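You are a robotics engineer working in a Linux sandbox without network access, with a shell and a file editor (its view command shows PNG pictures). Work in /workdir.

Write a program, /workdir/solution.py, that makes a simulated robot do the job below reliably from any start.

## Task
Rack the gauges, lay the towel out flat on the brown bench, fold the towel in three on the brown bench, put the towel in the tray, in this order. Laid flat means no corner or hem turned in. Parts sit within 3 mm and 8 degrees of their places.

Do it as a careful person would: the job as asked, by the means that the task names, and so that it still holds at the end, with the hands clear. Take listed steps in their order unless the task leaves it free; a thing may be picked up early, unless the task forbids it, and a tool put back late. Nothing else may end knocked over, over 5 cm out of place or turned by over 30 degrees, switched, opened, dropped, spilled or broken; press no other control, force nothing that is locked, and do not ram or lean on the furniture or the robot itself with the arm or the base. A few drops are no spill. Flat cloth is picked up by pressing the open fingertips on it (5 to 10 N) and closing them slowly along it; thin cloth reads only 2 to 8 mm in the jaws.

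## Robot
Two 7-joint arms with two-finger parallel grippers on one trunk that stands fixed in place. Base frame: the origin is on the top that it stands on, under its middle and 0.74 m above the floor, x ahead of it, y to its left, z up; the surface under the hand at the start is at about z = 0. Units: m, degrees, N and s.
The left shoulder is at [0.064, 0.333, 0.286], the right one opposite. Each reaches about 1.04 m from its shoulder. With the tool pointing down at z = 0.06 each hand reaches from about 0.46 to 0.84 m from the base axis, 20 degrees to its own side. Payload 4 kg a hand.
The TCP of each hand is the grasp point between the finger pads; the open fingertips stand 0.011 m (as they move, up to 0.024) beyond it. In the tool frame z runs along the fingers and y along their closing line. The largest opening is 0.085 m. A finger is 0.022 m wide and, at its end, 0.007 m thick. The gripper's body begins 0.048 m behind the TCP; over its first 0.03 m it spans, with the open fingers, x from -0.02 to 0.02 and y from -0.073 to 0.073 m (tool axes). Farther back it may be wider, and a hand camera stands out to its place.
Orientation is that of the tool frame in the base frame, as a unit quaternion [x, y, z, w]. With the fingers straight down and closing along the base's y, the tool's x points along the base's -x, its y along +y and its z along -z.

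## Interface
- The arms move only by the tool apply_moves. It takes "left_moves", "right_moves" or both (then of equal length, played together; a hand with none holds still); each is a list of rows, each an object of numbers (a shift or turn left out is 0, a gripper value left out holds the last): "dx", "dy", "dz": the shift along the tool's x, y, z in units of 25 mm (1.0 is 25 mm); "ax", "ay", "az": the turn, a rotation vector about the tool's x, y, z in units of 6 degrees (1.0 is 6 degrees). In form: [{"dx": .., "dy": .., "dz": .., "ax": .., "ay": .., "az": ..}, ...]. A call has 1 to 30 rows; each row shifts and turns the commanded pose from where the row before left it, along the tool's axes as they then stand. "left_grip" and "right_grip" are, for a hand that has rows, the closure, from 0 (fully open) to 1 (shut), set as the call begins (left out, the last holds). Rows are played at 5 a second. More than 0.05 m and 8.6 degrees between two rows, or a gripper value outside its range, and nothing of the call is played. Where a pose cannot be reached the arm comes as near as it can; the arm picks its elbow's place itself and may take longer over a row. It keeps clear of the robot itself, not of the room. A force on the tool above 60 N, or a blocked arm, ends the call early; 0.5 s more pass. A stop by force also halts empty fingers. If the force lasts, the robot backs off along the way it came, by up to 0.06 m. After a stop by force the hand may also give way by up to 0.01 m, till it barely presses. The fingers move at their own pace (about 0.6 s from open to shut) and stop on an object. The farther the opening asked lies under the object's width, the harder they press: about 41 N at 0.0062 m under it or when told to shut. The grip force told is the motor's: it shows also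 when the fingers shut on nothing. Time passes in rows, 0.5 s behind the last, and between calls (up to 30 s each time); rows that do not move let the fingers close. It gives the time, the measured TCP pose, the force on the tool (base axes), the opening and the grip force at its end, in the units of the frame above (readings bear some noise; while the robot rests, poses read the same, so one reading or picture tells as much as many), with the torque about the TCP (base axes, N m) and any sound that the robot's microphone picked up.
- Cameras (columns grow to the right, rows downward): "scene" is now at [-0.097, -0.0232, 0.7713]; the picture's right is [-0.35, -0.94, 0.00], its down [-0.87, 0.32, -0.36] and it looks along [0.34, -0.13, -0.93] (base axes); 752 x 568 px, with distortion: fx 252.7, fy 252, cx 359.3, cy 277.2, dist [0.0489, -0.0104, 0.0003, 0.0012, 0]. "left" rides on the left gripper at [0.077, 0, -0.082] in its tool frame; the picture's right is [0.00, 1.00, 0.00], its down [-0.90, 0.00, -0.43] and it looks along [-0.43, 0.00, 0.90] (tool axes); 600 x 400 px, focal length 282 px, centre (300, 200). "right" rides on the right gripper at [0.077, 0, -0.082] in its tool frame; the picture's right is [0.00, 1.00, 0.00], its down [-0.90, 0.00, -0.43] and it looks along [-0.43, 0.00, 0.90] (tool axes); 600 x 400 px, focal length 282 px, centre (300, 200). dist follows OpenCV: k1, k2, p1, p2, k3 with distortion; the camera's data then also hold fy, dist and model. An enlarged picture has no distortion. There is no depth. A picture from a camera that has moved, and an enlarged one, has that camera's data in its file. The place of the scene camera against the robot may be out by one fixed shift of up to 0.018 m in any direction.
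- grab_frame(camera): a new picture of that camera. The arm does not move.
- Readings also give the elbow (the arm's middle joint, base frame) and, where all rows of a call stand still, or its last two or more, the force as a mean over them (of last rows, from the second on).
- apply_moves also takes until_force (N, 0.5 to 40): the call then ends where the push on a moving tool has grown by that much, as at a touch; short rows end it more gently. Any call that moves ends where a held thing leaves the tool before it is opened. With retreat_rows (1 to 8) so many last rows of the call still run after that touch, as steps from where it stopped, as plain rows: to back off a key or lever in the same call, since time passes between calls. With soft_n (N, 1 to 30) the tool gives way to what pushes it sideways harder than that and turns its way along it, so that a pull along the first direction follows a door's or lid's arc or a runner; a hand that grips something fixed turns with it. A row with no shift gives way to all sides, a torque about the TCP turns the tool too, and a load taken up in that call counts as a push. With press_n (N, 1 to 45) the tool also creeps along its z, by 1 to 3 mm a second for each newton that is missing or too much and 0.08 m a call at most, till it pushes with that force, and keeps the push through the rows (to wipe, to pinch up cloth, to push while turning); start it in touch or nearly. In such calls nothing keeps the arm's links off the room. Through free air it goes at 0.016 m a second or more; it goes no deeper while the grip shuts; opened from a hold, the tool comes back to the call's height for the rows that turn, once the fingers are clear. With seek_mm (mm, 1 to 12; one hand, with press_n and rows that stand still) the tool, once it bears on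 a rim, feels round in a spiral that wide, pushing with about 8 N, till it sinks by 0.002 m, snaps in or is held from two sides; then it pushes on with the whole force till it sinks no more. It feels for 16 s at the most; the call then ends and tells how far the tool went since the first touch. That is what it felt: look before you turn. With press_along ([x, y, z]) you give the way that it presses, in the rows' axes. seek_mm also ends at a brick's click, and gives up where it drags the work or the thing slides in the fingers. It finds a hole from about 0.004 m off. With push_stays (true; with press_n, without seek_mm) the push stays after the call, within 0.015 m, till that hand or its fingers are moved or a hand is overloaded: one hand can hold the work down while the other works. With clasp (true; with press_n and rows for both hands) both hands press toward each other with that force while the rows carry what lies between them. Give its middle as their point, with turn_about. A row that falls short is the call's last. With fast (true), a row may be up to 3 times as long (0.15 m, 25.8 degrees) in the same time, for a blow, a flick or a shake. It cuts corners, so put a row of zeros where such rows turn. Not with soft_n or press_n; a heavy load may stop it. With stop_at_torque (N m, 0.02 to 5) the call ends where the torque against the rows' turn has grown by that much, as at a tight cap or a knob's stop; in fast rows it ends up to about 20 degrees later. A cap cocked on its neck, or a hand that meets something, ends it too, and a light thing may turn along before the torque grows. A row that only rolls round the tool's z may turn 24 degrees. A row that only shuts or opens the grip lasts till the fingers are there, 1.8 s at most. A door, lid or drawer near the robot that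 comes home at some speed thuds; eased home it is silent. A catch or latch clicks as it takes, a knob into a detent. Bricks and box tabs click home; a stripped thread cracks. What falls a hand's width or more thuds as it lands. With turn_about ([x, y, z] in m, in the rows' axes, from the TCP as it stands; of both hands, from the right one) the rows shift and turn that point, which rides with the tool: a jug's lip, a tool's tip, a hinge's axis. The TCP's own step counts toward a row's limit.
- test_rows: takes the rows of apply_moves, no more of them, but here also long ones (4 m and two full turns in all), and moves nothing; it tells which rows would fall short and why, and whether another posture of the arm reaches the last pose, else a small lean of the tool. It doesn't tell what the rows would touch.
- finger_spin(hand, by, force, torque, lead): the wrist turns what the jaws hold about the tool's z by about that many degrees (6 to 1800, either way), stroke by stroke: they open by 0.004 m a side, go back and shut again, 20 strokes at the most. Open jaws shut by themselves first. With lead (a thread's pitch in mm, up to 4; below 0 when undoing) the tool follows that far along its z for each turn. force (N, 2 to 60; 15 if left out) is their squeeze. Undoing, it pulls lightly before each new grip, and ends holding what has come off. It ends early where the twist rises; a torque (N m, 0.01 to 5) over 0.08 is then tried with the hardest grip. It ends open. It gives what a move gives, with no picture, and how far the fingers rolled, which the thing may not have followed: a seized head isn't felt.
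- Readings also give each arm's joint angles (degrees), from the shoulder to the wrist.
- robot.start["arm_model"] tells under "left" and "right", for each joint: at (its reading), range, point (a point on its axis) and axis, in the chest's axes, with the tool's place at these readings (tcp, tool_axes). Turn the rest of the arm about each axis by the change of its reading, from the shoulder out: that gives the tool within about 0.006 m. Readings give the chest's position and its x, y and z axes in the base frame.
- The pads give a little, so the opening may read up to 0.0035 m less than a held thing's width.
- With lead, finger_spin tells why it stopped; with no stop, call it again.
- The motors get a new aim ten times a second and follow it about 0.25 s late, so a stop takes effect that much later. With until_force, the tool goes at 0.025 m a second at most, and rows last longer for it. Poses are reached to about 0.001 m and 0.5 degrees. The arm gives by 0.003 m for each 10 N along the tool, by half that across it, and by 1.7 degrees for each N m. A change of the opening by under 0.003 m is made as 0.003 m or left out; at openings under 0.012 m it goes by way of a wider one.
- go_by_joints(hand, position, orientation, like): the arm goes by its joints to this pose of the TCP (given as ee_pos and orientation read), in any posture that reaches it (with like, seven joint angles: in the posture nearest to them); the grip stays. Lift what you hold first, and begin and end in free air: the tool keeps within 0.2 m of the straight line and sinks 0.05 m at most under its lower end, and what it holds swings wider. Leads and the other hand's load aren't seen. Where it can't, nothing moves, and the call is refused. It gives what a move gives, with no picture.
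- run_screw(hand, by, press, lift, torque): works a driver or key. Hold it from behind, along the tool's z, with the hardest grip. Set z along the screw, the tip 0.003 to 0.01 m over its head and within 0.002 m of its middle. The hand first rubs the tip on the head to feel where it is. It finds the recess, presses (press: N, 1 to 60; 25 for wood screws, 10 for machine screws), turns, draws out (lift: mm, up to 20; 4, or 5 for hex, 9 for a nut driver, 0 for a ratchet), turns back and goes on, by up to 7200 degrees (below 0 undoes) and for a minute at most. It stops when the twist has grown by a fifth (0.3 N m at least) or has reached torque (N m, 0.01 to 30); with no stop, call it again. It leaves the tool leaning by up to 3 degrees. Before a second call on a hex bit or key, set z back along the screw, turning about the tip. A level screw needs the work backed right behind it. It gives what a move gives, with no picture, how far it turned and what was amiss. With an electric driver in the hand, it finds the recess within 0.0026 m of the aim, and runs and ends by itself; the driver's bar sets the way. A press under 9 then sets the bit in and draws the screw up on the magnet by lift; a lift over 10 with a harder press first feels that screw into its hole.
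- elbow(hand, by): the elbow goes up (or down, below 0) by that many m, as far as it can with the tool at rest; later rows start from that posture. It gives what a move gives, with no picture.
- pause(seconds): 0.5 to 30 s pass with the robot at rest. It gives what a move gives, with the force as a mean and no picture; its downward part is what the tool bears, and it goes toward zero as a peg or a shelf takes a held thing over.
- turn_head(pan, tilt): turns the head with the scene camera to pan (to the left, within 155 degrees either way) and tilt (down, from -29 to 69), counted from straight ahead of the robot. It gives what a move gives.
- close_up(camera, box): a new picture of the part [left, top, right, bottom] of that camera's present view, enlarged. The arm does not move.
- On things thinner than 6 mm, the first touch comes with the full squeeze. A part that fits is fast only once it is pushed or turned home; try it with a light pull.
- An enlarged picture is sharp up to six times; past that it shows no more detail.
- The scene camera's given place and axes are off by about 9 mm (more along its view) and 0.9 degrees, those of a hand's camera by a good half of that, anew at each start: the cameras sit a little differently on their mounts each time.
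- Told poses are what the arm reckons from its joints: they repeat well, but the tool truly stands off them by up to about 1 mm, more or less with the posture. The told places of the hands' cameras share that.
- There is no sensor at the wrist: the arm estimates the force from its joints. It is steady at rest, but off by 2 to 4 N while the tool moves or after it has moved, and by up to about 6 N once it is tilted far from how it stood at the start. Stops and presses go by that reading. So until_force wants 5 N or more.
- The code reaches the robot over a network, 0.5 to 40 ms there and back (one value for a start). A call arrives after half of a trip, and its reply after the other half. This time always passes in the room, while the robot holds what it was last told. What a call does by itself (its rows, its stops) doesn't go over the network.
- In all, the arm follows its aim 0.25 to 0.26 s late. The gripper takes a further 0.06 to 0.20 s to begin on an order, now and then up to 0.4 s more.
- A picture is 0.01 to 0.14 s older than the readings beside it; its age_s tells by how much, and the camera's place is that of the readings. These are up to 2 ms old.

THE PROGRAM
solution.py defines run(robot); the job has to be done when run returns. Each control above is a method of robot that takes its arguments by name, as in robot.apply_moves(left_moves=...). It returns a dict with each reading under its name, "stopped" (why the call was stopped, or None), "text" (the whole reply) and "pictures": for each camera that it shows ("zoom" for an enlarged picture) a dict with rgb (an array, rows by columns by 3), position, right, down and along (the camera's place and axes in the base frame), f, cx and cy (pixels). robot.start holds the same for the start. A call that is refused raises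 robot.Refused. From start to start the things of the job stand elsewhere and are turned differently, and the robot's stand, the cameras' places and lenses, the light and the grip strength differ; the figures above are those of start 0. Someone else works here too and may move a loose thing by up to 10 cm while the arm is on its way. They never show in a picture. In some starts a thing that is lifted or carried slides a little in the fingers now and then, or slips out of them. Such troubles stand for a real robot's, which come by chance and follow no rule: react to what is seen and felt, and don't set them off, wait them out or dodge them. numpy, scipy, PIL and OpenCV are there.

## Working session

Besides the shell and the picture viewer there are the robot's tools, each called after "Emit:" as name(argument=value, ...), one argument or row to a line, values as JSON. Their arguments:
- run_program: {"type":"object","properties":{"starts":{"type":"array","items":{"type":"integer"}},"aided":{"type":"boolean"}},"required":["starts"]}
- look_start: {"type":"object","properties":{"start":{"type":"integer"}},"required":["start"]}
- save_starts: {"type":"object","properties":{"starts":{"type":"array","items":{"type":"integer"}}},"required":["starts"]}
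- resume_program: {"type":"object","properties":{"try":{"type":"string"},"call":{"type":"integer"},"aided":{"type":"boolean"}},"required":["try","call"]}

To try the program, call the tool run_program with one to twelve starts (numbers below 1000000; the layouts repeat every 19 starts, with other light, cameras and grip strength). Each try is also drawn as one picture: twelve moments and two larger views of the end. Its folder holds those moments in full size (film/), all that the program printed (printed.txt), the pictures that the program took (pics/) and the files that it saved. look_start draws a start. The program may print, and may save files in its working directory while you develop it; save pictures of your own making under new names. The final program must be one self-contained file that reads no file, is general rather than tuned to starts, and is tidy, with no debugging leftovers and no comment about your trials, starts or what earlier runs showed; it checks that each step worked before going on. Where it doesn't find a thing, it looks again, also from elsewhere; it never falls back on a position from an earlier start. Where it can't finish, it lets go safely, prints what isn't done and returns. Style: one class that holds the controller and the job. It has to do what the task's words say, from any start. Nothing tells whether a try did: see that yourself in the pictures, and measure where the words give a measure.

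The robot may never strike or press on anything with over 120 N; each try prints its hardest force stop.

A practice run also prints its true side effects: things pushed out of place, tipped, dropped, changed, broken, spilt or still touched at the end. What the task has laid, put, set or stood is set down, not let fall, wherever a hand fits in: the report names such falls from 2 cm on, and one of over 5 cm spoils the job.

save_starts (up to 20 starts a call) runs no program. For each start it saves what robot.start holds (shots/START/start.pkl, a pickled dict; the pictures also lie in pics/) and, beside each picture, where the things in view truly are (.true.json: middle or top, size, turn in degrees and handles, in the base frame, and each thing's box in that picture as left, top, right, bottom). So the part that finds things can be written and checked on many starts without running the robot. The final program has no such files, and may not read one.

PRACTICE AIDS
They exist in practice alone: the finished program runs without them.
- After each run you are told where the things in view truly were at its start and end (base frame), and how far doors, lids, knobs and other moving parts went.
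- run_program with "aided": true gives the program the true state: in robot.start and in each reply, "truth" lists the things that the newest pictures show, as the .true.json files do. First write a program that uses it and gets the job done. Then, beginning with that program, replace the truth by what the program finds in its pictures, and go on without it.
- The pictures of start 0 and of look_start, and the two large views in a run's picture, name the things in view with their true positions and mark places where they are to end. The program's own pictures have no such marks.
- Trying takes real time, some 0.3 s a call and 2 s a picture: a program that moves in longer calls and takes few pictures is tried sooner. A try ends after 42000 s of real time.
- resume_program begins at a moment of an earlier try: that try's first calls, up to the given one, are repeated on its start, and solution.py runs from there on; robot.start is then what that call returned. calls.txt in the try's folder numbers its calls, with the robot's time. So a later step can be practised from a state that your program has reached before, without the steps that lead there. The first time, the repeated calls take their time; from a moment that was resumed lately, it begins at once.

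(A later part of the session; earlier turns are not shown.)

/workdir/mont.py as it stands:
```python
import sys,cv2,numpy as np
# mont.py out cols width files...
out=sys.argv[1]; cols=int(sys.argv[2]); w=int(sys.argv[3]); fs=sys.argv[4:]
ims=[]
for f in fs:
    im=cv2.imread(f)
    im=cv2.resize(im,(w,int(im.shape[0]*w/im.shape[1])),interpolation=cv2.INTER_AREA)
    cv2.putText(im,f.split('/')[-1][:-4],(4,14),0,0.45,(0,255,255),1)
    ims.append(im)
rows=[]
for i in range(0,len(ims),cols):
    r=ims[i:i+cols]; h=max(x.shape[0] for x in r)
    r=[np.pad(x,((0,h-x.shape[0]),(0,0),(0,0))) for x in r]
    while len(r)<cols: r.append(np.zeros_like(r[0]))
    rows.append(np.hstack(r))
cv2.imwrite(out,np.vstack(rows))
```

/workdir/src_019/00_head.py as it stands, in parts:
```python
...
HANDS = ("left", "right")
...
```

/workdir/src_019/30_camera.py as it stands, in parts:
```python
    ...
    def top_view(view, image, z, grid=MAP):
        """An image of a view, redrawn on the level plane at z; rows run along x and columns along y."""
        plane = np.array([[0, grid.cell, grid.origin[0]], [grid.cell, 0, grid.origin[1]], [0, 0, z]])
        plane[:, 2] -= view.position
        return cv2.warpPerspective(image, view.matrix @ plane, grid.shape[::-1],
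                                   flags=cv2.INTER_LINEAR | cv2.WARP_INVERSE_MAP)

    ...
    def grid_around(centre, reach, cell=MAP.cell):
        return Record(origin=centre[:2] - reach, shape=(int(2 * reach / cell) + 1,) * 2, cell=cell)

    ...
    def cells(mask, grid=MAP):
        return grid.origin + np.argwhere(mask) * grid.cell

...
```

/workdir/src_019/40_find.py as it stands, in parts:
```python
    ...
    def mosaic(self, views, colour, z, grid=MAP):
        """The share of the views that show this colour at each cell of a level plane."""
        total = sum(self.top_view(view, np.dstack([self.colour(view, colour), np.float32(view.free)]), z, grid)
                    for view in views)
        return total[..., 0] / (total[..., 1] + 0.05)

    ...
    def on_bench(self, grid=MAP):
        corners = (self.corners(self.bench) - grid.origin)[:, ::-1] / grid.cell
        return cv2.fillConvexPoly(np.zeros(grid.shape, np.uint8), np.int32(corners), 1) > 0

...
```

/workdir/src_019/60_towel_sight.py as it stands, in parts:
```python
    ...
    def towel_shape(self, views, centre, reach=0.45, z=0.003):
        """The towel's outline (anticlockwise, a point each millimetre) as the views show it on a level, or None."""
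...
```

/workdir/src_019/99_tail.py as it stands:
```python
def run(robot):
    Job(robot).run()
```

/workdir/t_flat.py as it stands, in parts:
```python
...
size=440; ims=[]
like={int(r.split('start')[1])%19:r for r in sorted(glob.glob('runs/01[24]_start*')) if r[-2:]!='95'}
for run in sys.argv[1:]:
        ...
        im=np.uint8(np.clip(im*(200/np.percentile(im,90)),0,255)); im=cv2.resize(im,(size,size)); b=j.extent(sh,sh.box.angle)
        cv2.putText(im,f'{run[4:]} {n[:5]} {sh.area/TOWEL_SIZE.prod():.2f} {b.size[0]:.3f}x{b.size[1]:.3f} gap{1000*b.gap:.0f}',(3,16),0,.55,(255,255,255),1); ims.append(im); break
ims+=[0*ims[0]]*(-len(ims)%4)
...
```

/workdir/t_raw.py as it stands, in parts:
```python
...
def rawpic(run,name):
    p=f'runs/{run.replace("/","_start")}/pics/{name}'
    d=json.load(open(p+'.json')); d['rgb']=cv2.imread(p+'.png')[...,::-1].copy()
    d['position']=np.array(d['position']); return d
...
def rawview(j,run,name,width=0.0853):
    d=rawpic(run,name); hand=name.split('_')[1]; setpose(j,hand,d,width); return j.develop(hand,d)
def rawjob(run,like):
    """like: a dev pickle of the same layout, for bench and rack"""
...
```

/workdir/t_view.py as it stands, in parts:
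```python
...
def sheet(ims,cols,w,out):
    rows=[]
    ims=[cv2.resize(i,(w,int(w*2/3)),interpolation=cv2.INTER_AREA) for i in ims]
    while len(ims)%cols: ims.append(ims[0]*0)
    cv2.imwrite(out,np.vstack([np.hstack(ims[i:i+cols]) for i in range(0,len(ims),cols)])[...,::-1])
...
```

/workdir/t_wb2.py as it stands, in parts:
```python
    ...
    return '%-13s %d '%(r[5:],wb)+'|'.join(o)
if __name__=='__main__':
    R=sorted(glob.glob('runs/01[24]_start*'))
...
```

```bash
cd /workdir && cat src/60_towel_sight.py; cat src/20_motion.py | sed -n 1,140p
```

```text
    # ------------------------------------------------------------------ seeing the towel

    def towel_shape(self, views, centre, reach=0.45, z=0.003):
        """The towel's outline (anticlockwise, a point each millimetre) as the views show it on a level, or None."""
        for view in views:
            yellow, value = self.colour(view, "yellow"), view.hsv[..., 2]
            nearby = cv2.GaussianBlur(yellow * value, (0, 0), 12) / (cv2.GaussianBlur(yellow, (0, 0), 12) + 1e-4)
            view.colours["stripe"] = self.colour(view, "steel") * (value > 0.88 * nearby)
        grid = self.grid_around(centre, reach, 0.001)
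        places = self.cells(np.ones(grid.shape), grid).reshape(*grid.shape, 2)
        off_rack = self.outside(self.rack, places) > 0.015
        yellow = self.mosaic(views, "yellow", z, grid)
        between = self.morph(yellow > 0.5, cv2.MORPH_CLOSE, 16)
        on_top = (self.outside(self.bench, places) < -0.004) & off_rack
        white = self.mosaic(views, "stripe", z, grid) * (between | on_top)
        cloth = np.maximum(yellow, self.mosaic(views, "pale", z, grid) * off_rack) + white
        near = cv2.distanceTransform(np.uint8(~self.morph(yellow > 0.6, cv2.MORPH_OPEN, 3)), cv2.DIST_L2, 3) < 22
        parts = self.patches(self.morph(self.morph((cloth > 0.55) & near, cv2.MORPH_CLOSE, 2), cv2.MORPH_OPEN, 1), 1000)
        if not parts:
            return None
        rim = max(cv2.findContours(np.uint8(parts[0].T), cv2.RETR_EXTERNAL, cv2.CHAIN_APPROX_NONE)[0], key=len)[::-1, 0]
        smooth = ndimage.gaussian_filter1d(rim.astype(float), 1.2, axis=0, mode="wrap")
        lengths = np.cumsum(np.linalg.norm(smooth - np.roll(smooth, 1, 0), axis=1))
        marks = np.arange(lengths[-1])
        line = np.array([np.interp(marks, lengths, column, period=lengths[-1]) for column in smooth.T]).T
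        outline = grid.origin + line * grid.cell
        inward = self.unit(self.bearing(np.roll(line, -3, 0) - np.roll(line, 3, 0)) + np.pi / 2)
        seen = np.max([self.sample(view, view.free, self.at(outline - 0.005 * inward, z)) for view in views], 0)
        return Record(outline=outline, inward=inward, seen=seen > 0, box=self.box_around(outline),
                      area=cv2.contourArea(np.float32(outline)), cells=places[::10, ::10][parts[0][::10, ::10]],
                      grid=grid, white=white, z=z)

    @staticmethod
    def on_stripe(shape, points):
        cells = np.moveaxis((points - shape.grid.origin) / shape.grid.cell, -1, 0)
        return ndimage.map_coordinates(shape.white, cells, order=1) > 0.45

    def find_corners(self, shape):
        """The towel's own corners in its outline, the surest first, each with the directions of its two hems.

        They are sharp right angles, and a white stripe meets the long hem at a known distance from them."""
        line, white = shape.outline, self.on_stripe(shape, shape.outline + 0.005 * shape.inward)
        ends = [(np.roll(line, -side * 7, 0), np.roll(line, -side * 32, 0)) for side in (1, -1)]
        hems = np.array([self.bearing(far - near) for near, far in ends])
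        angle = (hems[1] - hems[0]) % (2 * np.pi)
        offsets = np.array([((near - line) * self.unit(hem + np.pi / 2)).sum(1) for (near, _), hem in zip(ends, hems)])
        scores = np.exp(-((angle - np.pi / 2) / (28 * DEG)) ** 2 - (offsets ** 2).sum(0) / 0.004 ** 2)
        corners = []
        for index in np.flatnonzero((scores == ndimage.maximum_filter1d(scores, 61, mode="wrap")) & (scores > 0.15)):
            sides = (index + np.outer((1, -1), np.arange(120))) % len(line)
            stripes = 0.001 * np.c_[white[sides], [True, True]].argmax(1)
            marked = np.abs(stripes[:, None] - STRIPES).min(1) < 0.009
            trust = 0.1 if stripes.min() < STRIPES[0] - 0.025 else 1.0 if marked.any() else 0.45
            if shape.seen[sides[:, :25]].all():
                tip = line[index] + np.linalg.solve(self.unit(hems[:, index] + np.pi / 2), offsets[:, index])
                corners.append(Record(tip=tip, hems=hems[:, index], score=scores[index] * trust))
        return sorted(corners, key=lambda corner: -corner.score)

    def straight_edges(self, shape):
        """The long straight stretches of an outline, each as its points."""
        line = shape.outline
        polygon = cv2.approxPolyDP(np.float32(line), 0.002, True)
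        bends, spans = np.sort([np.linalg.norm(line - bend, axis=1).argmin() for bend in polygon]), []
        for first, last in permutations(bends, 2):
            points = line[np.arange(first, first + (last - first) % len(line) + 1) % len(line)]
            chord = points[-1] - points[0]
            offsets = np.abs((points - points[0]) @ self.unit(self.bearing(chord) + np.pi / 2))
            length = np.linalg.norm(chord)
            if length > 0.2 and offsets.max() < 0.005 + 0.02 * length and offsets[[20, -21]].max() < 0.007:
                spans.append((first, points))
        return [points for first, points in spans
                if not any(other is not points and (first - start) % len(line) + len(points) <= len(other)
                           for start, other in spans)]

    def judge_edge(self, shape, points):
        """How doubtful it is that a straight edge is a whole hem, and that hem's length.

        The stripes meet a long hem squarely and run alongside a short one."""
        length, angle = np.linalg.norm(points[-1] - points[0]), self.bearing(points[-1] - points[0])
        slants, depths = np.arange(-45, 46, 3) * DEG, np.array([0.007, 0.03, 0.055])
        across = self.unit(angle + np.pi / 2 + slants) / np.cos(slants)[:, None]
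        crossing = self.on_stripe(shape, points[:, None, None] + depths[:, None, None] * across).all(1).sum(0)
        slant = np.average(slants, weights=crossing ** 4) if crossing.max() > 6 else np.pi
        inward = np.outer(STRIPES[0] + np.arange(0, 0.04, 0.004), self.unit(angle + np.pi / 2))
        alongside = self.on_stripe(shape, points[40:-40, None] + inward).mean(0).max()
        missing = np.abs(1 - length / TOWEL_SIZE)
        return min((min(3.0, (slant / (9 * DEG)) ** 2) + max(8 * missing[0], 1.8 * (missing[0] > 0.06)), TOWEL_SIZE[0]),
                   (0.3 + 5 * (1 - alongside) + 12 * missing[1] + 5 * (crossing.max() > 6), TOWEL_SIZE[1]))

    def extent(self, shape, angle):
        """The box, lengthwise near this angle, whose sides fit an outline best, and the largest gap at its corners."""
        angle = shape.box.angle + np.round((angle - shape.box.angle) / (np.pi / 2)) * np.pi / 2
        sides = np.round((self.bearing(shape.inward) - angle) / (np.pi / 2)) % 4
        local = (shape.outline - shape.box.centre) @ self.turn(2, angle)[:2, :2]
        lines = []
        for side in range(4):
            points = local[sides == side]
            slope, offset = np.polyfit(points[:, 1 - side % 2], points[:, side % 2], 1)
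            lines.append([1, -slope, offset] if side % 2 == 0 else [-slope, 1, offset])
        pairs = np.array([[lines[a], lines[b]] for a, b in ((2, 1), (2, 3), (0, 3), (0, 1))])
        crossings = np.linalg.solve(pairs[..., :2], pairs[..., 2:])[..., 0]
        corners = shape.box.centre + crossings @ self.turn(2, angle)[:2, :2].T
        length, width = corners[[0, 1]] - corners[[3, 2]], corners[[1, 2]] - corners[[0, 3]]
        return Record(centre=corners.mean(0), angle=self.bearing(length.sum(0)),
                      size=np.linalg.norm([length.mean(0), width.mean(0)], axis=1),
                      skew=np.linalg.norm(length[0] - length[1]),
                      gap=np.linalg.norm(shape.outline - corners[:, None], axis=-1).min(1).max())

    def view_from_above(self, target, rank=0):
        """A picture of a place by the hand that is best placed for it (rank 0) or by the other."""
        hand = sorted(HANDS, key=lambda hand: abs(np.linalg.norm(target - self.shoulder[hand][:2]) - 0.4))[rank]
        self.rise(HANDS)
        self.rest([OTHER[hand]]) or self.rest(HANDS)
        self.travel({hand: self.viewpoint(hand, target, 0.5)}, OPENING)
        return self.picture(hand)

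    def find_towel(self, z=0.003):
        """The towel's outline, looking again from elsewhere while it is out of sight or partly hidden.

        When close looks have twice failed to confirm an outline, the other hand's camera is tried first."""
        views, shape = [], None
        for attempt in range(5):
            if attempt > 1 and not shape or not len(self.heap):
                self.survey()
                self.require(len(self.heap), "the towel isn't in sight")
            target = self.heap.mean(0)
            if shape:
                target = (target + shape.outline[~shape.seen].mean(0)) / 2
            rank = (self.mismatches // 2 + (attempt // 2 if shape else attempt)) % 2
            views = views * bool(shape) + [self.view_from_above(target, rank)]
            if shape := self.towel_shape(views, self.heap.mean(0), z=z):
                self.heap = shape.cells
                if (~shape.seen).sum() < 10:
                    break
        self.require(shape, "the towel isn't in sight")
        self.note("towel", shape.box.centre, round(shape.box.angle / DEG), shape.box.size, round(shape.area / TOWEL_SIZE.prod(), 3), len(views))
        return shape

    def is_flat(self, shape, skew):
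        """Whether the outline has the towel's full size and all four of its corners, and is no more askew than this."""
        if shape.area < 0.95 * TOWEL_SIZE.prod():
            return False
        box = self.extent(shape, shape.box.angle)
        self.note("flat?", box.size, box.skew, box.gap, self.free_space(shape.outline).min())
        return (box.gap < 0.012 and box.skew < skew and (box.size > TOWEL_SIZE - 0.013).all()
                and self.free_space(shape.outline).min() > -0.005)
    # ------------------------------------------------------------------ moving

    def call(self, control, **arguments):
        reply = getattr(self.robot, control)(**arguments)
        self.state.update(reply)
        return reply

    def pose(self, hand):
        return np.array(self.state[hand + "_ee_pos"]), Rotation.from_quat(self.state[hand + "_orientation"]).as_matrix()

    def width(self, hand):
        return self.state[hand + "_width"]

    def rows(self, hand, path):
        rows, (position, rotation) = [], self.aim[hand]
        for next_position, next_rotation in path:
            shift = rotation.T @ (next_position - position) / 0.025
            turn = Rotation.from_matrix(rotation.T @ next_rotation).as_rotvec(degrees=True) / 6
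            rows.append(dict(zip(("dx", "dy", "dz", "ax", "ay", "az"), map(float, (*shift, *turn)))))
            position, rotation = next_position, next_rotation
        return rows

    def resample(self, paths, step, angle):
        """Equally long paths from the present aims through the same poses, in rows of at most step and angle."""
        paths = {hand: [self.aim[hand], *path] for hand, path in paths.items()}
        places = {hand: np.array([pose[0] for pose in path]) for hand, path in paths.items()}
        turns = {hand: Rotation.from_matrix([pose[1] for pose in path]) for hand, path in paths.items()}
        legs = {hand: (turns[hand][:-1].inv() * turns[hand][1:]).as_rotvec() for hand in paths}
        need = np.max([np.maximum(np.linalg.norm(np.diff(places[hand], axis=0), axis=1) / step,
                                  np.linalg.norm(legs[hand], axis=1) / angle) for hand in paths], 0)
        marks = np.r_[0, np.cumsum(need + 1e-6)]
        index = np.interp(np.linspace(0, marks[-1], int(np.ceil(marks[-1])) + 1)[1:], marks, np.arange(len(marks)))
        leg = np.minimum(index.astype(int), len(need) - 1)
        share = (index - leg)[:, None]
        return {hand: list(zip(places[hand][leg] * (1 - share) + places[hand][leg + 1] * share,
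                               (turns[hand][leg] * Rotation.from_rotvec(legs[hand][leg] * share)).as_matrix()))
                for hand in paths}

    def follow(self, paths, step=0.047, opening=None, **options):
        """Move hands through lists of poses together. Tells whether they got to the end."""
        pace = 2 if options.get("fast") else 1
        paths = self.resample(paths, step * pace, 8.3 * DEG * pace)
        for first in range(0, len(next(iter(paths.values()))), 30):
            part = {hand: path[first:first + 30] for hand, path in paths.items()}
            if not self.play(part, opening, **options):
                return False
        return True

    def play(self, paths, opening=None, **options):
        """One call of apply_moves, with one row for each pose; keeps track of the commanded poses."""
        for hand, path in paths.items():
            options[hand + "_moves"] = self.rows(hand, path)
            if opening is not None:
                options[hand + "_grip"] = float(np.clip(1 - opening / OPENING, 0, 1))
        reply = self.call("apply_moves", **options)
        done = not reply["stopped"] and "out of reach" not in reply["text"]
        for hand, path in paths.items():
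            position, rotation = self.pose(hand)
            on_course = np.linalg.norm(position - path[-1][0]) < 0.012
            yielding = "press_n" in options or "soft_n" in options
            self.aim[hand] = path[-1] if done and on_course and not yielding else (position, rotation)
        return done

    def hold(self, hands, rows=1, opening=None, **options):
        return self.play({hand: [self.aim[hand]] * rows for hand in hands}, opening, **options)

    def shift(self, hands, offset, **options):
        return self.follow({hand: [(self.aim[hand][0] + offset, self.aim[hand][1])] for hand in hands}, **options)

    def rest_pose(self, hand, swing=None):
        swing = self.rest_swing[hand] if swing is None else swing
        return self.at(self.shoulder[hand][:2] + 0.35 * self.unit(swing), 0.25), self.attitude(swing)

    def route(self, hand, start, end, other=None):
        """A way by the joints between two poses in free air: its stops, and by how much it lacks clearance."""
        first, last = self.posture(hand, *start), self.posture(hand, *end)
        way, share = np.array([first, last]), np.linspace(0, 1, 12)[:, None]
        for stops, spread in ((0, 0.0), (1, 0.15), (1, 0.4), (1, 0.2), (2, 0.3), (2, 0.15), (2, 0.08)):
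            marks = np.linspace(0, len(way) - 1, stops + 2)
            way = np.array([np.interp(marks, np.arange(len(way)), angles) for angles in way.T]).T
            trials = np.tile(way, (120 if stops else 1, 1, 1))
            trials[1:, 1:-1] += spread * self.random.standard_normal(trials[1:, 1:-1].shape)
            legs = np.diff(trials, axis=1)
            joints = trials[:, :-1, None] + legs[:, :, None] * (share if stops else np.linspace(0, 1, 24)[:, None])
            positions, rotations, _ = self.placed(hand, joints.reshape(len(trials), -1, 6))
            margins = np.array([0.6 * (self.clearance(hand, positions, rotations, other=other) - 0.02),
                                0.01 - self.overhang(hand, positions, rotations),
                                positions[..., 2] - min(start[0][2], end[0][2], 0.2) + 0.01,
                                0.1 * self.slack(hand, positions, rotations)])
            wanted = np.minimum(0, margins[..., [0, -1]].min(-1)) - 0.002
            lack = np.maximum(0, wanted - margins.min(-1)).max(0)
            best = (lack + 0.001 * np.linalg.norm(legs, axis=-1).sum(1)).argmin()
            way = trials[best]
            if lack[best] == 0:
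                break
        return [self.placed(hand, via)[:2] for via in way[1:-1]] + [end], lack[best]

    def travel(self, goals, opening=None):
        """Take hands through free air to their goals, one after the other. Tells whether they got there."""
        goals = dict(goals)
        while goals:
            routes = {hand: self.route(hand, self.aim[hand], goal) for hand, goal in goals.items()}
            hand = max(routes, key=lambda hand: min(0.03, self.clearance(hand, *goals[hand])) - routes[hand][1])
            if routes[hand][1] > 0.015 or not all(self.jump(hand, stop) for stop in routes[hand][0]):
                return False
            if opening is not None and abs(self.width(hand) - opening) > 0.004:
                self.hold([hand], opening=opening)
            del goals[hand]
        return True

    def rise(self, hands, height=TRAVEL_HEIGHT, **options):
        """Lift hands straight up to at least this height."""
        paths = {hand: [(self.at(self.aim[hand][0], height), self.aim[hand][1])]
                 for hand in hands if self.aim[hand][0][2] < height - 0.005}
        return not paths or self.follow(paths, **options)

    def rest(self, hands, opening=None):
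        """Take hands out of the way."""
        self.rise(hands)
        return self.travel({hand: self.rest_pose(hand) for hand in hands}, opening)

    def reach(self, goals, opening=None):
        """Take hands to their goals in free air, and any other hand out of the way. Tells whether they got there."""
        self.rise(HANDS)
        goals = {**{hand: self.rest_pose(hand) for hand in HANDS}, **goals}
        return self.travel(goals, opening) or self.rest(HANDS) and self.travel(goals, opening)

    def jump(self, hand, goal):
        """Go by the joints to a pose in free air, into the elbow-up posture."""
        if np.linalg.norm(self.aim[hand][0] - goal[0]) + np.abs(self.aim[hand][1] - goal[1]).max() < 1e-4:
            return True
        swing, lift, elbow, roll, bend, spin = self.posture(hand, *goal) / DEG
        side = 1 if hand == "left" else -1
        like = [float(angle) for angle in (-side * swing, lift, 0, elbow, side * roll, bend, side * spin)]
        try:
            self.call("go_by_joints", hand=hand, position=goal[0].tolist(), like=like,
                      orientation=Rotation.from_matrix(goal[1]).as_quat().tolist())
        except self.robot.Refused:
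            self.refusals.append((hand, *goal))
            return False
```

```bash
cd /workdir && P=runs/019_start240/pics; python3 mont.py v/sheet.png 3 600 $P/419_left.png $P/425_right.png $P/426_left.png $P/441_left.png $P/443_left.png $P/463_right.png $P/464_left.png $P/481_left.png $P/498_left.png; cat wrapper.py; cat dev.py | head -70; ls runs/019_start240/film
```

```text
import sys; sys.path.insert(0,'/workdir')
from dev import *
def run(robot):
    j=Dev(robot); j.run(); j.log('done')
import sys,os,time,pickle,copy
sys.path.insert(0,'/workdir')
from job import *
import job
np.set_printoptions(precision=4,suppress=True,linewidth=200)
class Dev(Job):
    verbose=False
    def __init__(s,robot):
        s.T0=time.time(); s.k=0; s.ncall=0
        super().__init__(robot)
    def log(s,*a):
        print('[%.0fs w%.0f c%d v%d]'%(s.state['time_s'],time.time()-s.T0,s.ncall,s.k),*a,flush=True,file=open('log.txt','a') if s.save else sys.stdout)
    def note(s,*a):
        s.log(*a)
        t=s.thing('towel') if a[0] in('towel',) else None
        if t: s.log('   TRUE',t.get('lies_open'),t.get('top_z'),t.get('own_corners'))
    def call(s,control,**k):
        try: r=super().call(control,**k)
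        except s.robot.Refused as e:
            g=(np.array(k['position']),Rotation.from_quat(k['orientation']).as_matrix()) if 'position' in k else None
            s.log('!! refused',control,str(e)[:40],g and (k['hand'],g[0],round(s.clearance(k['hand'],*g),3),round(s.clearance(k['hand'],*s.aim[k['hand']]),3),sys._getframe(3).f_code.co_name,sys._getframe(4).f_code.co_name)); raise
        s.ncall+=1
        if s.room is not None:
            for h in HANDS:
                o=s.outside(s.room,np.array(s.state[h+'_elbow']))+0.055
                if o>0.0 and control=='apply_moves': s.log('!! elbow near wall',h,round(o,3),s.state[h+'_elbow'])
        if control=='go_by_joints' and r['stopped']: s.log('!! joints',r['stopped'])
        for h in HANDS:
            if h+'_moves' in k:
                e=np.linalg.norm(s.placed(h,s.posture(h,*s.pose(h)))[2]-s.state[h+'_elbow'])
                if e>0.1: s.log('elbow off',h,round(e,3),s.state[h+'_joint angles'])
        if control=='apply_moves':
            txt=[l for l in r['text'].split('\n') if 'reach' in l or 'sound' in l or 'heard' in l]
            if txt or (r['stopped'] and 'as was asked' not in r['stopped']): s.log('!!',r['stopped'],txt)
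        return r
    def develop(s,camera,raw):
        v=super().develop(camera,raw)
        s.k+=1
        if s.save:
            st={k:x for k,x in s.state.items() if k!='pictures'}
            r=dict(raw); r['rgb']=cv2.imencode('.png',raw['rgb'])[1]
            pickle.dump(dict(camera=camera,raw=r,state=st,who=sys._getframe(2).f_code.co_name+'/'+sys._getframe(3).f_code.co_name,
                mem=s.memory()),open('v%03d.pkl'%s.k,'wb'))
        return v
    save=True
    def force(s,hand): return np.array(s.state[hand+'_contact_force'])
    def memory(s): return {k:x for k,x in s.__dict__.items() if k not in('robot','state','random','T0','k')}
    def thing(s,name):
        for t in s.state.get('truth') or []:
            if t['name'].startswith(name): return t
class Fake:
    Refused=KeyError
    def __init__(s,start): s.start=start
def offline(f,cls=None):
    d=pickle.load(open(f,'rb')); d['raw']['rgb']=cv2.imdecode(d['raw']['rgb'],1)
    st=pickle.load(open('/workdir/shots/0/start.pkl','rb'))
    j=(cls or Dev)(Fake(st)); j.save=False; j.__dict__.update(d['mem']); j.state=d['state']; j.save=False
    j.gains=dict(d['mem'].get('gains',{})); j.__dict__.pop('racked',0); j.layings=dict(j.layings); j.free_air=[p[:2] for p in j.__dict__.get('visited',j.free_air)]; j.focal={h:281.5 for h in HANDS}; j.__dict__.setdefault('misses',[]); j.refusals=list(j.refusals); j.askew=set(j.askew); j.room=j.room or j.bench; j.last_holds=j.__dict__.get('last_holds')
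    if ('/011_' in f or '/010_' in f) and j.bench and int(f.split('start')[1].split('/')[0])%19 not in (10,16): j.free_air.append(np.array([0.75,0.])); j.set_bench(j.bench)
    if '/007_' in f: j.mount={h:m+[0,-0.0005,0,-0.0128,0,0] for h,m in j.mount.items()}
    return j,d
def loadview(j,f):
    d=pickle.load(open(f,'rb')); d['raw']['rgb']=cv2.imdecode(d['raw']['rgb'],1)
    j.state=d['state']; return j.develop(d['camera'],d['raw'])
00_0s.png
01_40s.png
02_61s.png
03_100s.png
04_172s.png
05_217s.png
06_310s.png
07_399s.png
08_569s.png
09_793s.png
10_882s.png
11_1028s.png
```

View /workdir/v/sheet.png

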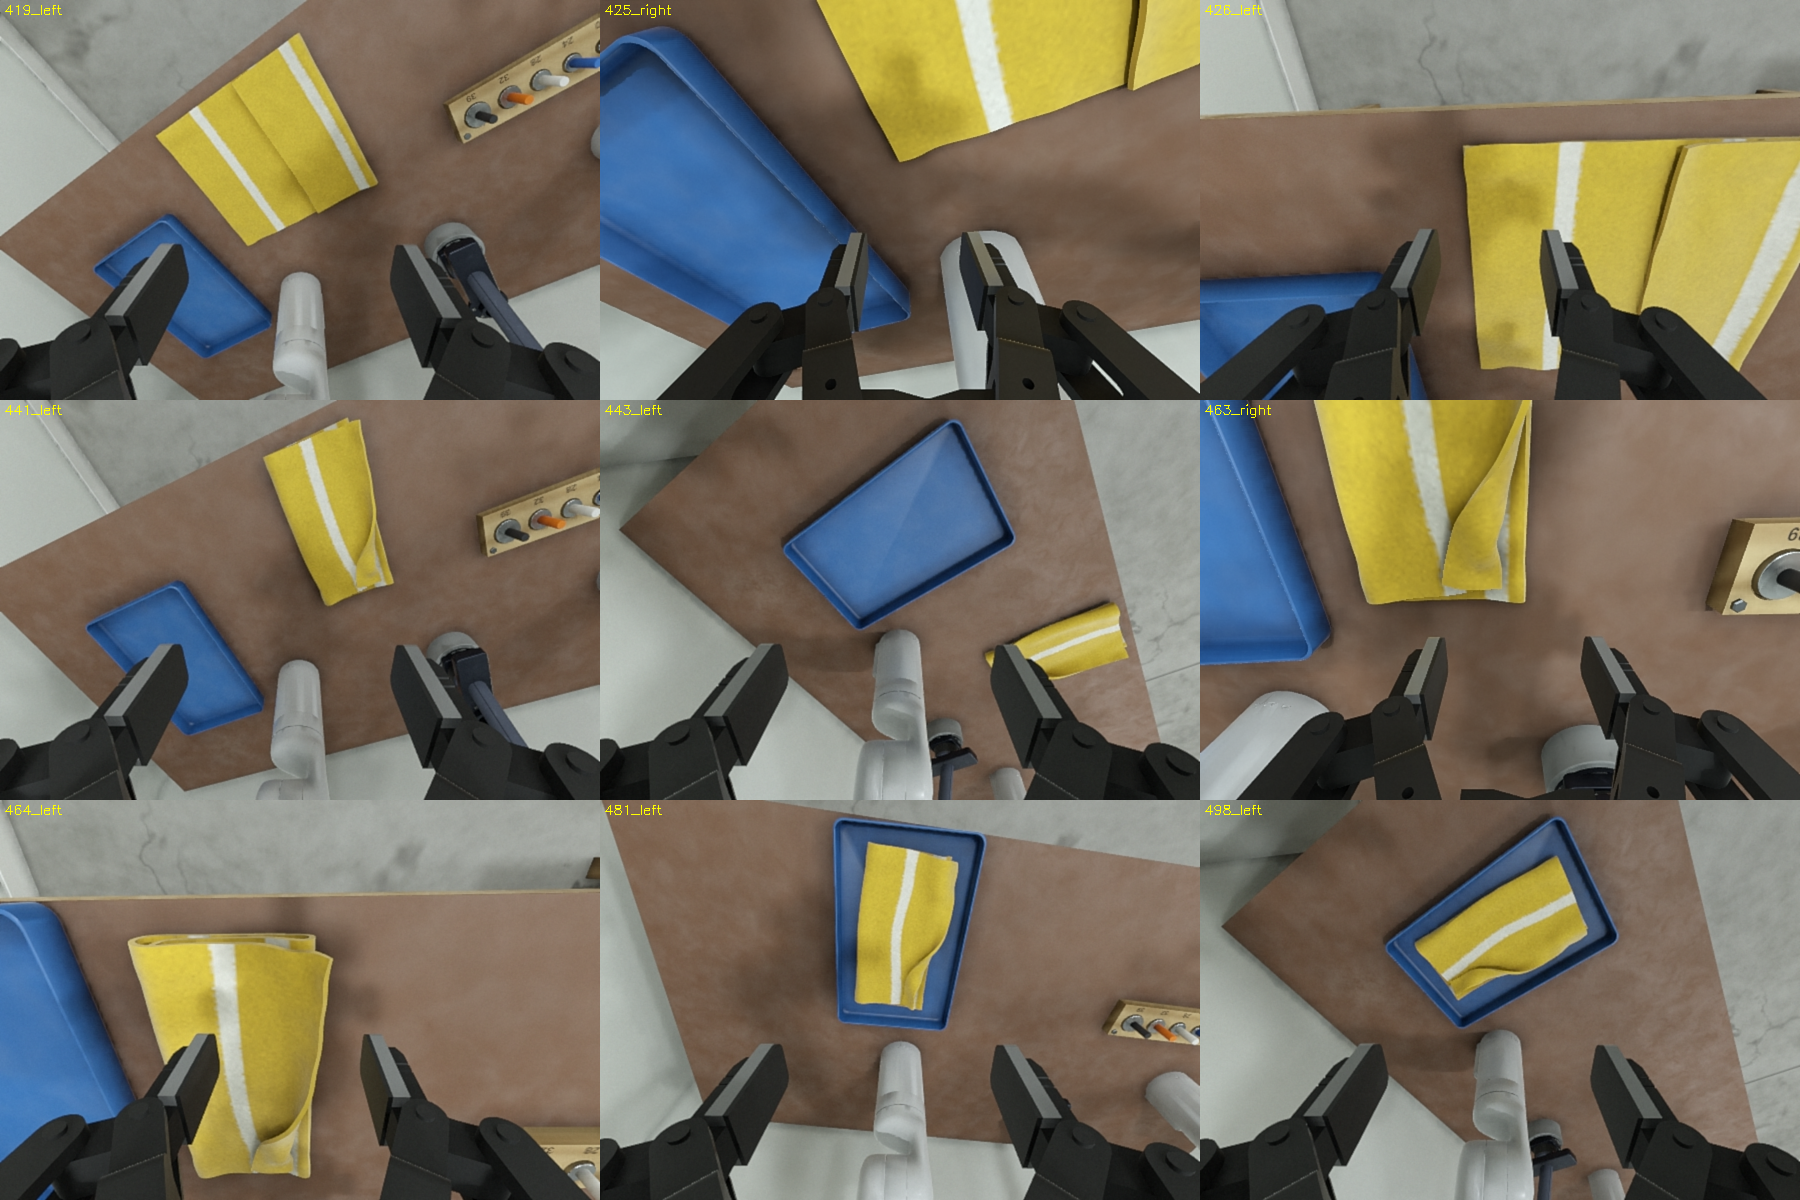

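```bash
cd /workdir && cat > t_first.py <<'E'
# last high picture with the towel folded once, for unaided runs
from t_raw import *
from multiprocessing import Pool
size=300
like={int(r.split('start')[1])%19:r for r in sorted(glob.glob('runs/01[24]_start*')) if r[-2:]!='95'}
def one(run):
    lay=int(run.split('/')[1])%19
    j,names=rawjob(run,sorted(glob.glob(like.get(lay,like[6])+'/v*.pkl'))[-1])
    high=[n for n in names if n[4:] in HANDS and abs(rawpic(run,n)['position'][2]-0.5)<0.03]
    for n in high[::-1]:
        v=rawview(j,run,n); y=(j.mosaic([v],'yellow',0.003)>0.5)&j.on_bench()
        if y.sum()<13000: continue
        sh=j.towel_shape([v],j.cells(y).mean(0),z=0.008)
        if not sh or not 0.07<sh.area<0.092 or (~sh.seen).sum()>150: continue
        R=0.2; g=j.grid_around(sh.box.centre,R,2*R/size); im=np.ascontiguousarray(j.top_view(v,v.rgb,0.008,g)[:size,:size][::-1,::-1,::-1])
        im=np.uint8(np.clip(im*(200/np.percentile(im,90)),0,255)); im=cv2.resize(im,(size,size))
        cv2.putText(im,f'{run[4:]} {n[:5]}',(3,16),0,.55,(255,255,255),1); return im
    return np.zeros((size,size,3),np.uint8)
if __name__=='__main__':
    ims=Pool(4).map(one,sys.argv[1:]); ims+=[0*ims[0]]*(-len(ims)%6)
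    cv2.imwrite('v/sheet.png',np.vstack([np.hstack(ims[i:i+6]) for i in range(0,len(ims),6)]))
E
nproc; time python3 t_first.py $(ls -d runs/01[789]_* | sed 's#runs/##; s#_start#/#')
```

```text
2
real	0m36.345s
user	1m7.017s
sys	0m4.021s
```

View /workdir/v/sheet.png

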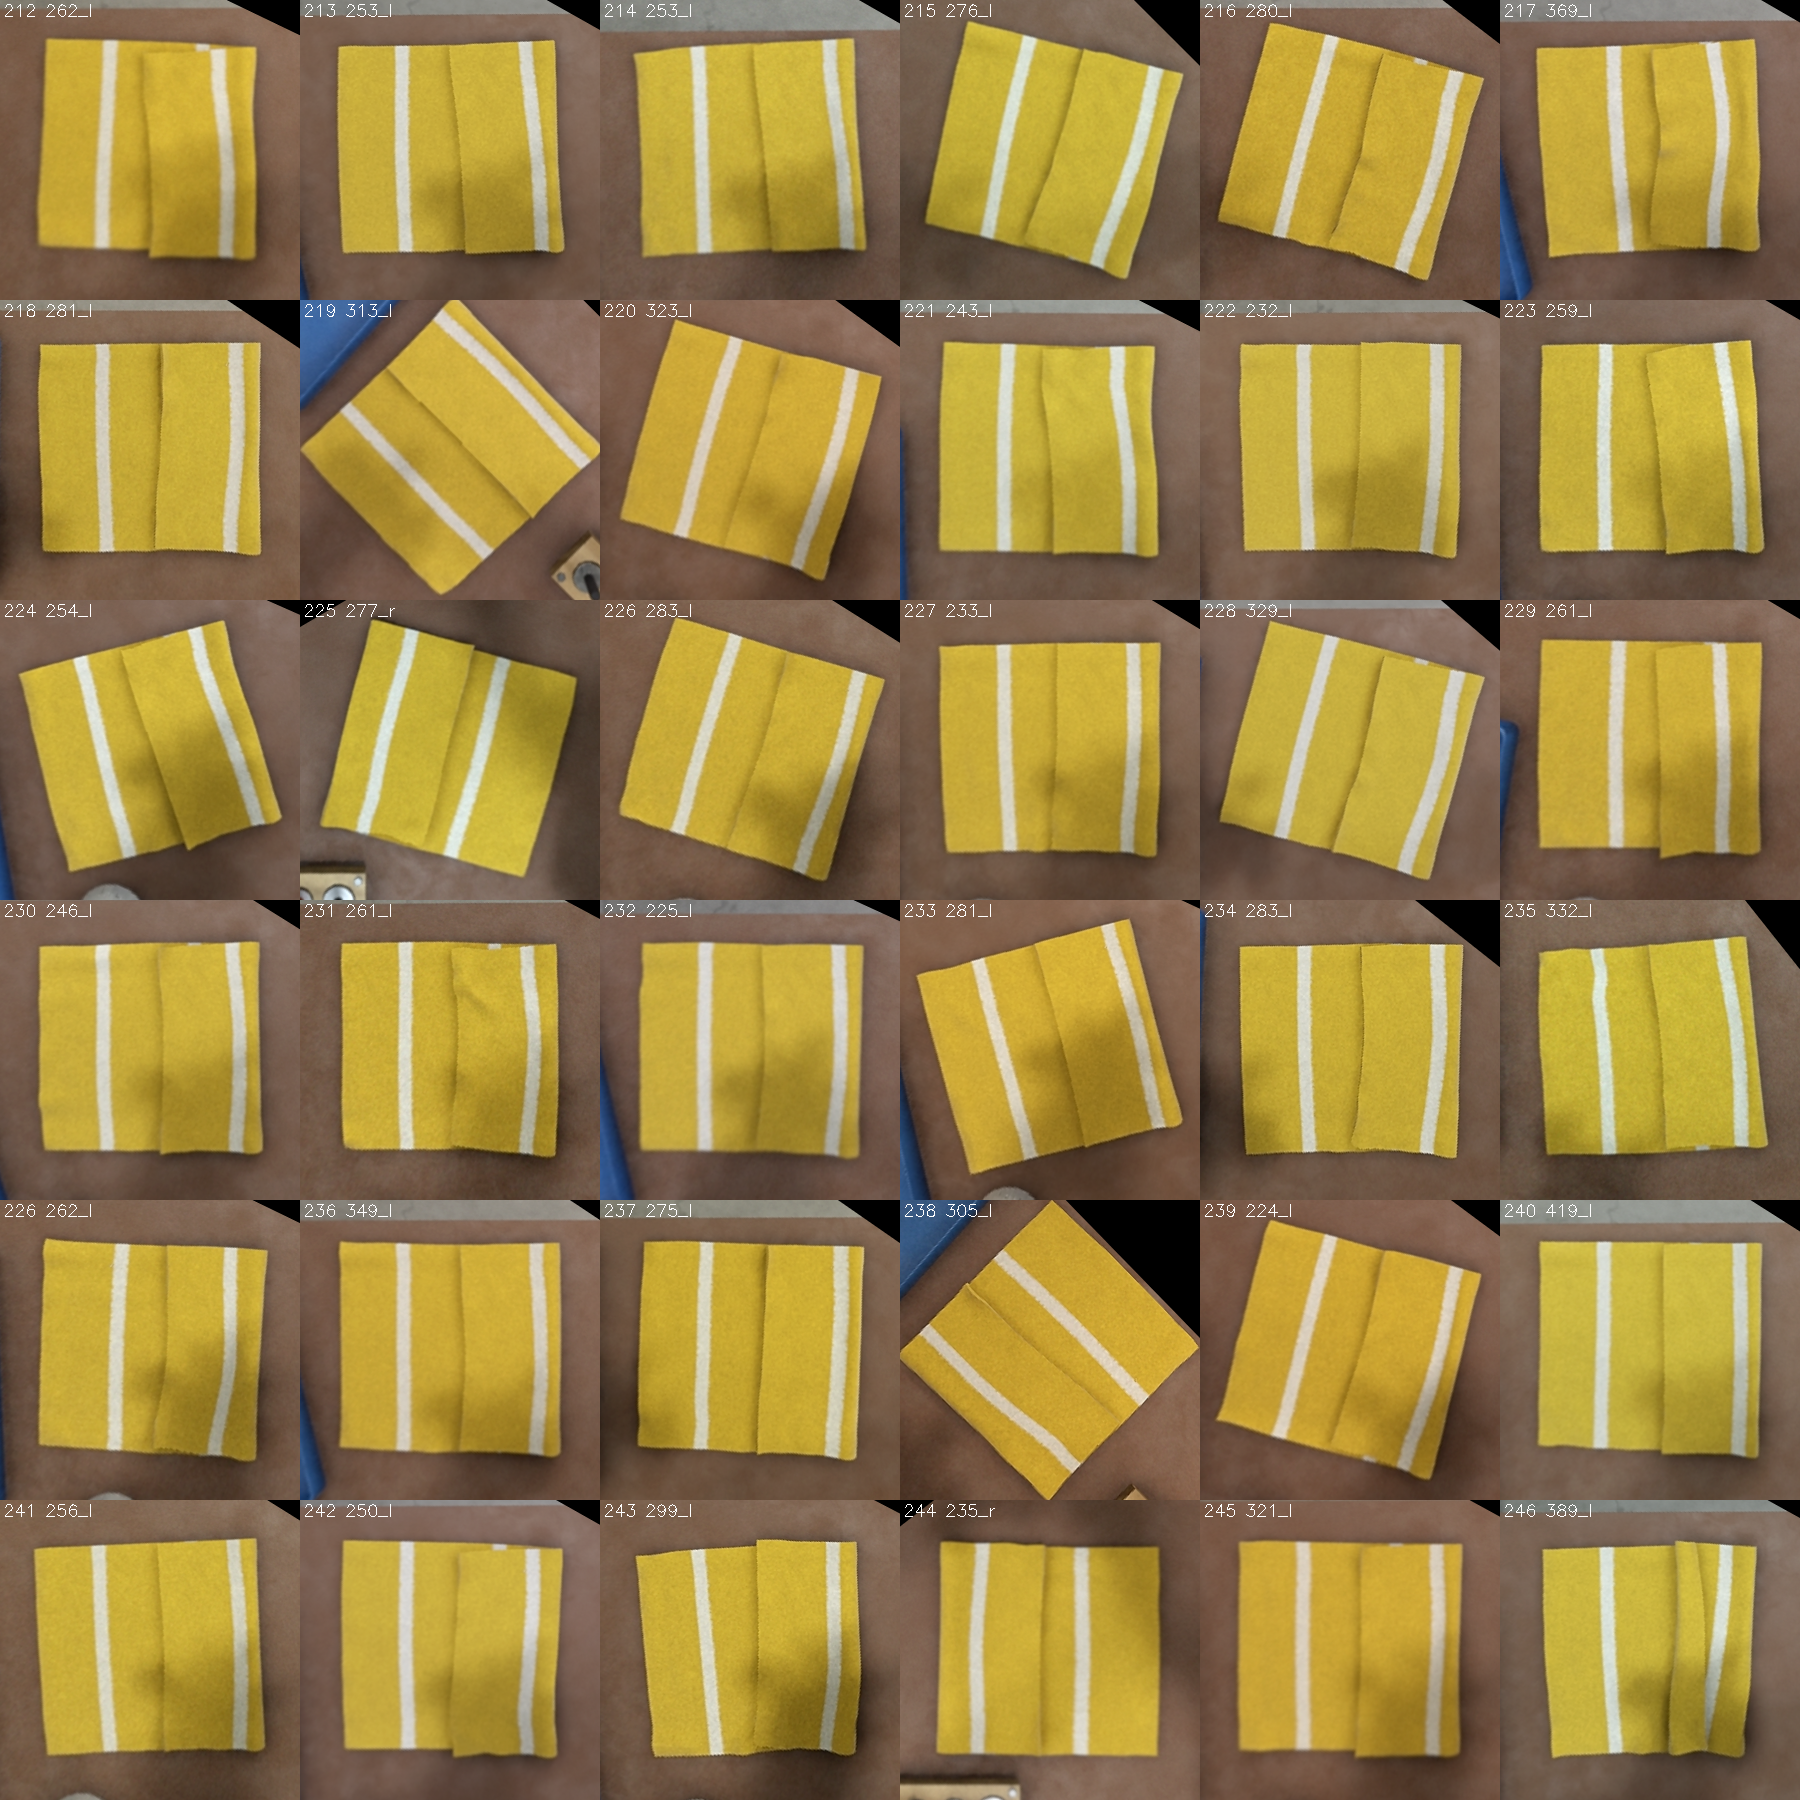

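```bash
cd /workdir && cat > t_press.py <<'E'
import glob,sys
for f in sorted(glob.glob('runs/01[789]_*/calls.txt')):
    L=[l.split() for l in open(f)]; L=[(int(l[0]),float(l[1]),l[3]) for l in L if l and l[0].isdigit()]; out=[]
    for i in range(len(L)-8):
        if L[i][2]==L[i+1][2]=='grab_frame' and all(x[2]=='apply_moves' for x in L[i+2:i+8]):
            out.append(f"{L[i+1][0]}:"+'/'.join('%.1f'%(L[k+1][1]-L[k][1]) for k in range(i+2,i+7)))
    print(f[5:17],'  '.join(out[-3:]))
E
python3 t_press.py; P=runs/019_start246/pics; ls $P/*.png | tail -22 | xargs -n1 basename | tr '\n' ' '
```

```text
017_start212 209:2.3/2.2/2.7/0.9/2.9  230:2.4/2.2/6.1/2.2/3.7  266:2.1/2.1/2.5/0.9/5.0
017_start213 201:2.2/2.1/3.0/0.8/2.9  222:2.2/2.1/2.5/0.9/3.2  257:2.1/2.1/2.9/0.9/4.9
017_start214 200:2.2/2.1/6.2/1.4/2.7  221:2.2/2.2/6.1/1.4/3.2  257:2.0/2.2/2.7/0.9/5.3
017_start215 218:2.1/2.2/6.2/1.4/2.9  242:2.2/2.2/2.3/1.5/2.9  281:2.1/2.0/2.4/0.9/4.9
017_start216 222:2.2/2.2/6.1/1.5/2.9  246:2.2/2.3/1.9/0.9/3.0  268:2.2/2.1/2.7/1.1/7.1
017_start217 309:2.2/2.1/2.9/1.0/2.9  331:2.1/2.2/6.1/1.0/3.1  367:2.0/2.1/2.5/1.0/5.1
017_start218 221:2.1/2.2/6.1/1.5/2.9  246:2.2/2.2/6.1/1.4/3.2  269:2.2/2.0/2.7/1.0/6.6
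017_start219 258:2.2/2.2/2.1/1.1/2.7  277:2.2/2.1/2.2/0.9/3.1  298:2.0/2.1/2.7/0.9/6.3
017_start220 265:2.2/2.2/2.6/0.9/3.1  286:2.2/2.2/2.1/0.9/3.2  322:2.1/2.0/2.8/0.9/5.3
017_start221 192:2.2/2.1/6.1/1.0/2.9  212:2.3/2.2/2.3/0.9/3.2  248:2.1/2.1/2.9/0.9/4.6
017_start222 184:2.3/2.1/2.5/1.4/2.9  204:2.2/2.2/2.5/0.9/3.1  240:2.1/2.1/2.7/0.9/5.5
017_start223 206:2.3/2.1/6.1/1.4/2.7  227:2.3/2.1/2.3/1.0/3.1  263:2.0/2.1/2.7/0.9/4.9
018_start224 203:2.2/2.3/6.1/1.7/2.7  222:2.3/2.1/6.2/0.9/3.1  256:2.1/2.0/2.5/0.9/5.3
018_start225 225:2.2/2.3/2.1/1.4/2.9  245:2.2/2.1/6.2/0.9/2.9  279:2.2/2.0/2.7/1.1/4.9
018_start226 206:2.2/2.3/2.9/1.1/5.5  227:2.2/2.3/6.1/0.9/3.2  248:2.3/2.2/6.1/1.5/3.1
018_start227 183:2.2/2.2/6.1/1.1/3.0  204:2.3/2.2/3.1/0.9/3.2  240:2.2/2.0/2.8/0.9/4.5
018_start228 265:2.1/2.2/6.1/1.5/3.7  289:2.2/2.2/2.1/1.0/3.1  313:2.1/2.1/2.8/0.9/6.3
018_start229 208:2.2/2.2/6.1/0.9/2.9  229:2.3/2.1/6.2/1.4/3.2  265:2.1/2.1/6.1/1.0/4.7
018_start230 194:2.3/2.2/6.1/2.2/2.9  214:2.3/2.3/2.1/0.9/3.5  250:2.1/2.2/3.1/0.9/5.3
018_start231 208:2.2/2.1/6.1/1.4/3.0  229:2.2/2.1/2.5/1.4/3.2  264:2.2/2.0/2.9/0.9/4.7
018_start232 176:2.1/2.2/2.4/0.9/2.9  197:2.3/2.2/2.3/0.9/3.9  233:2.2/2.1/2.7/1.1/5.1
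018_start233 225:2.3/2.1/2.5/0.9/3.5  246:2.2/2.2/2.3/1.0/3.2  280:2.1/2.1/2.7/1.0/4.5
018_start234 225:2.2/2.2/2.3/1.0/2.7  250:2.2/2.1/6.1/0.9/2.9  273:2.1/2.0/2.7/0.9/6.0
018_start235 275:1.3/2.2/2.7/0.9/0.8  296:2.2/2.2/2.5/0.9/3.1  319:2.1/2.1/2.4/0.9/5.9
019_start226 208:2.2/2.2/6.1/1.5/2.9  229:2.3/2.2/6.1/0.9/3.9  265:2.1/2.1/3.3/1.0/4.7
019_start236 289:2.2/2.1/3.1/0.9/3.1  310:2.3/2.1/6.1/0.9/3.1  346:2.1/2.1/2.8/0.9/5.1
019_start237 218:2.1/2.2/2.7/0.9/2.9  242:2.3/2.2/2.1/0.9/3.3  265:2.0/2.2/3.0/0.9/6.7
019_start238 252:2.2/2.1/2.8/0.9/2.9  271:2.2/2.2/2.3/1.0/2.9  294:2.2/2.1/2.5/0.9/6.3
019_start239 174:2.2/2.1/6.1/1.0/3.0  195:2.3/2.1/2.1/0.9/3.3  231:2.1/2.1/2.7/0.9/4.9
019_start240 357:2.3/2.1/2.4/0.9/2.7  378:2.2/2.2/6.1/1.5/3.1  414:2.1/2.1/2.8/0.9/5.5
019_start241 203:2.2/2.2/2.1/1.0/3.7  224:2.2/2.2/2.7/1.4/3.2  260:2.1/2.1/2.7/1.1/4.8
019_start242 198:2.1/2.2/6.1/1.4/2.9  219:2.2/2.2/6.1/1.4/3.2  255:2.1/2.1/6.1/0.9/4.9
019_start243 243:2.1/2.2/2.3/0.9/3.7  264:2.3/2.1/2.5/1.4/3.2  299:2.1/2.0/2.5/0.9/4.9
019_start244 187:2.1/2.2/2.7/0.9/2.9  206:2.2/2.2/6.1/0.9/3.1  240:2.2/2.1/2.9/1.1/5.3
019_start245 264:2.1/2.2/2.6/1.4/3.1  285:2.3/2.2/2.8/1.4/3.4  322:2.1/2.1/2.7/1.0/4.7
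019_start246 330:2.2/2.2/2.9/0.9/3.0  351:2.2/2.2/2.5/1.4/3.1  387:2.0/2.1/6.1/1.0/4.5
326_left.png 341_left.png 348_right.png 349_left.png 365_left.png 367_left.png 373_left.png 374_right.png 389_left.png 395_right.png 396_left.png 411_left.png 413_left.png 418_left.png 427_left.png 433_right.png 434_left.png 450_left.png 451_left.png 453_left.png 460_left.png 469_left.png 
```

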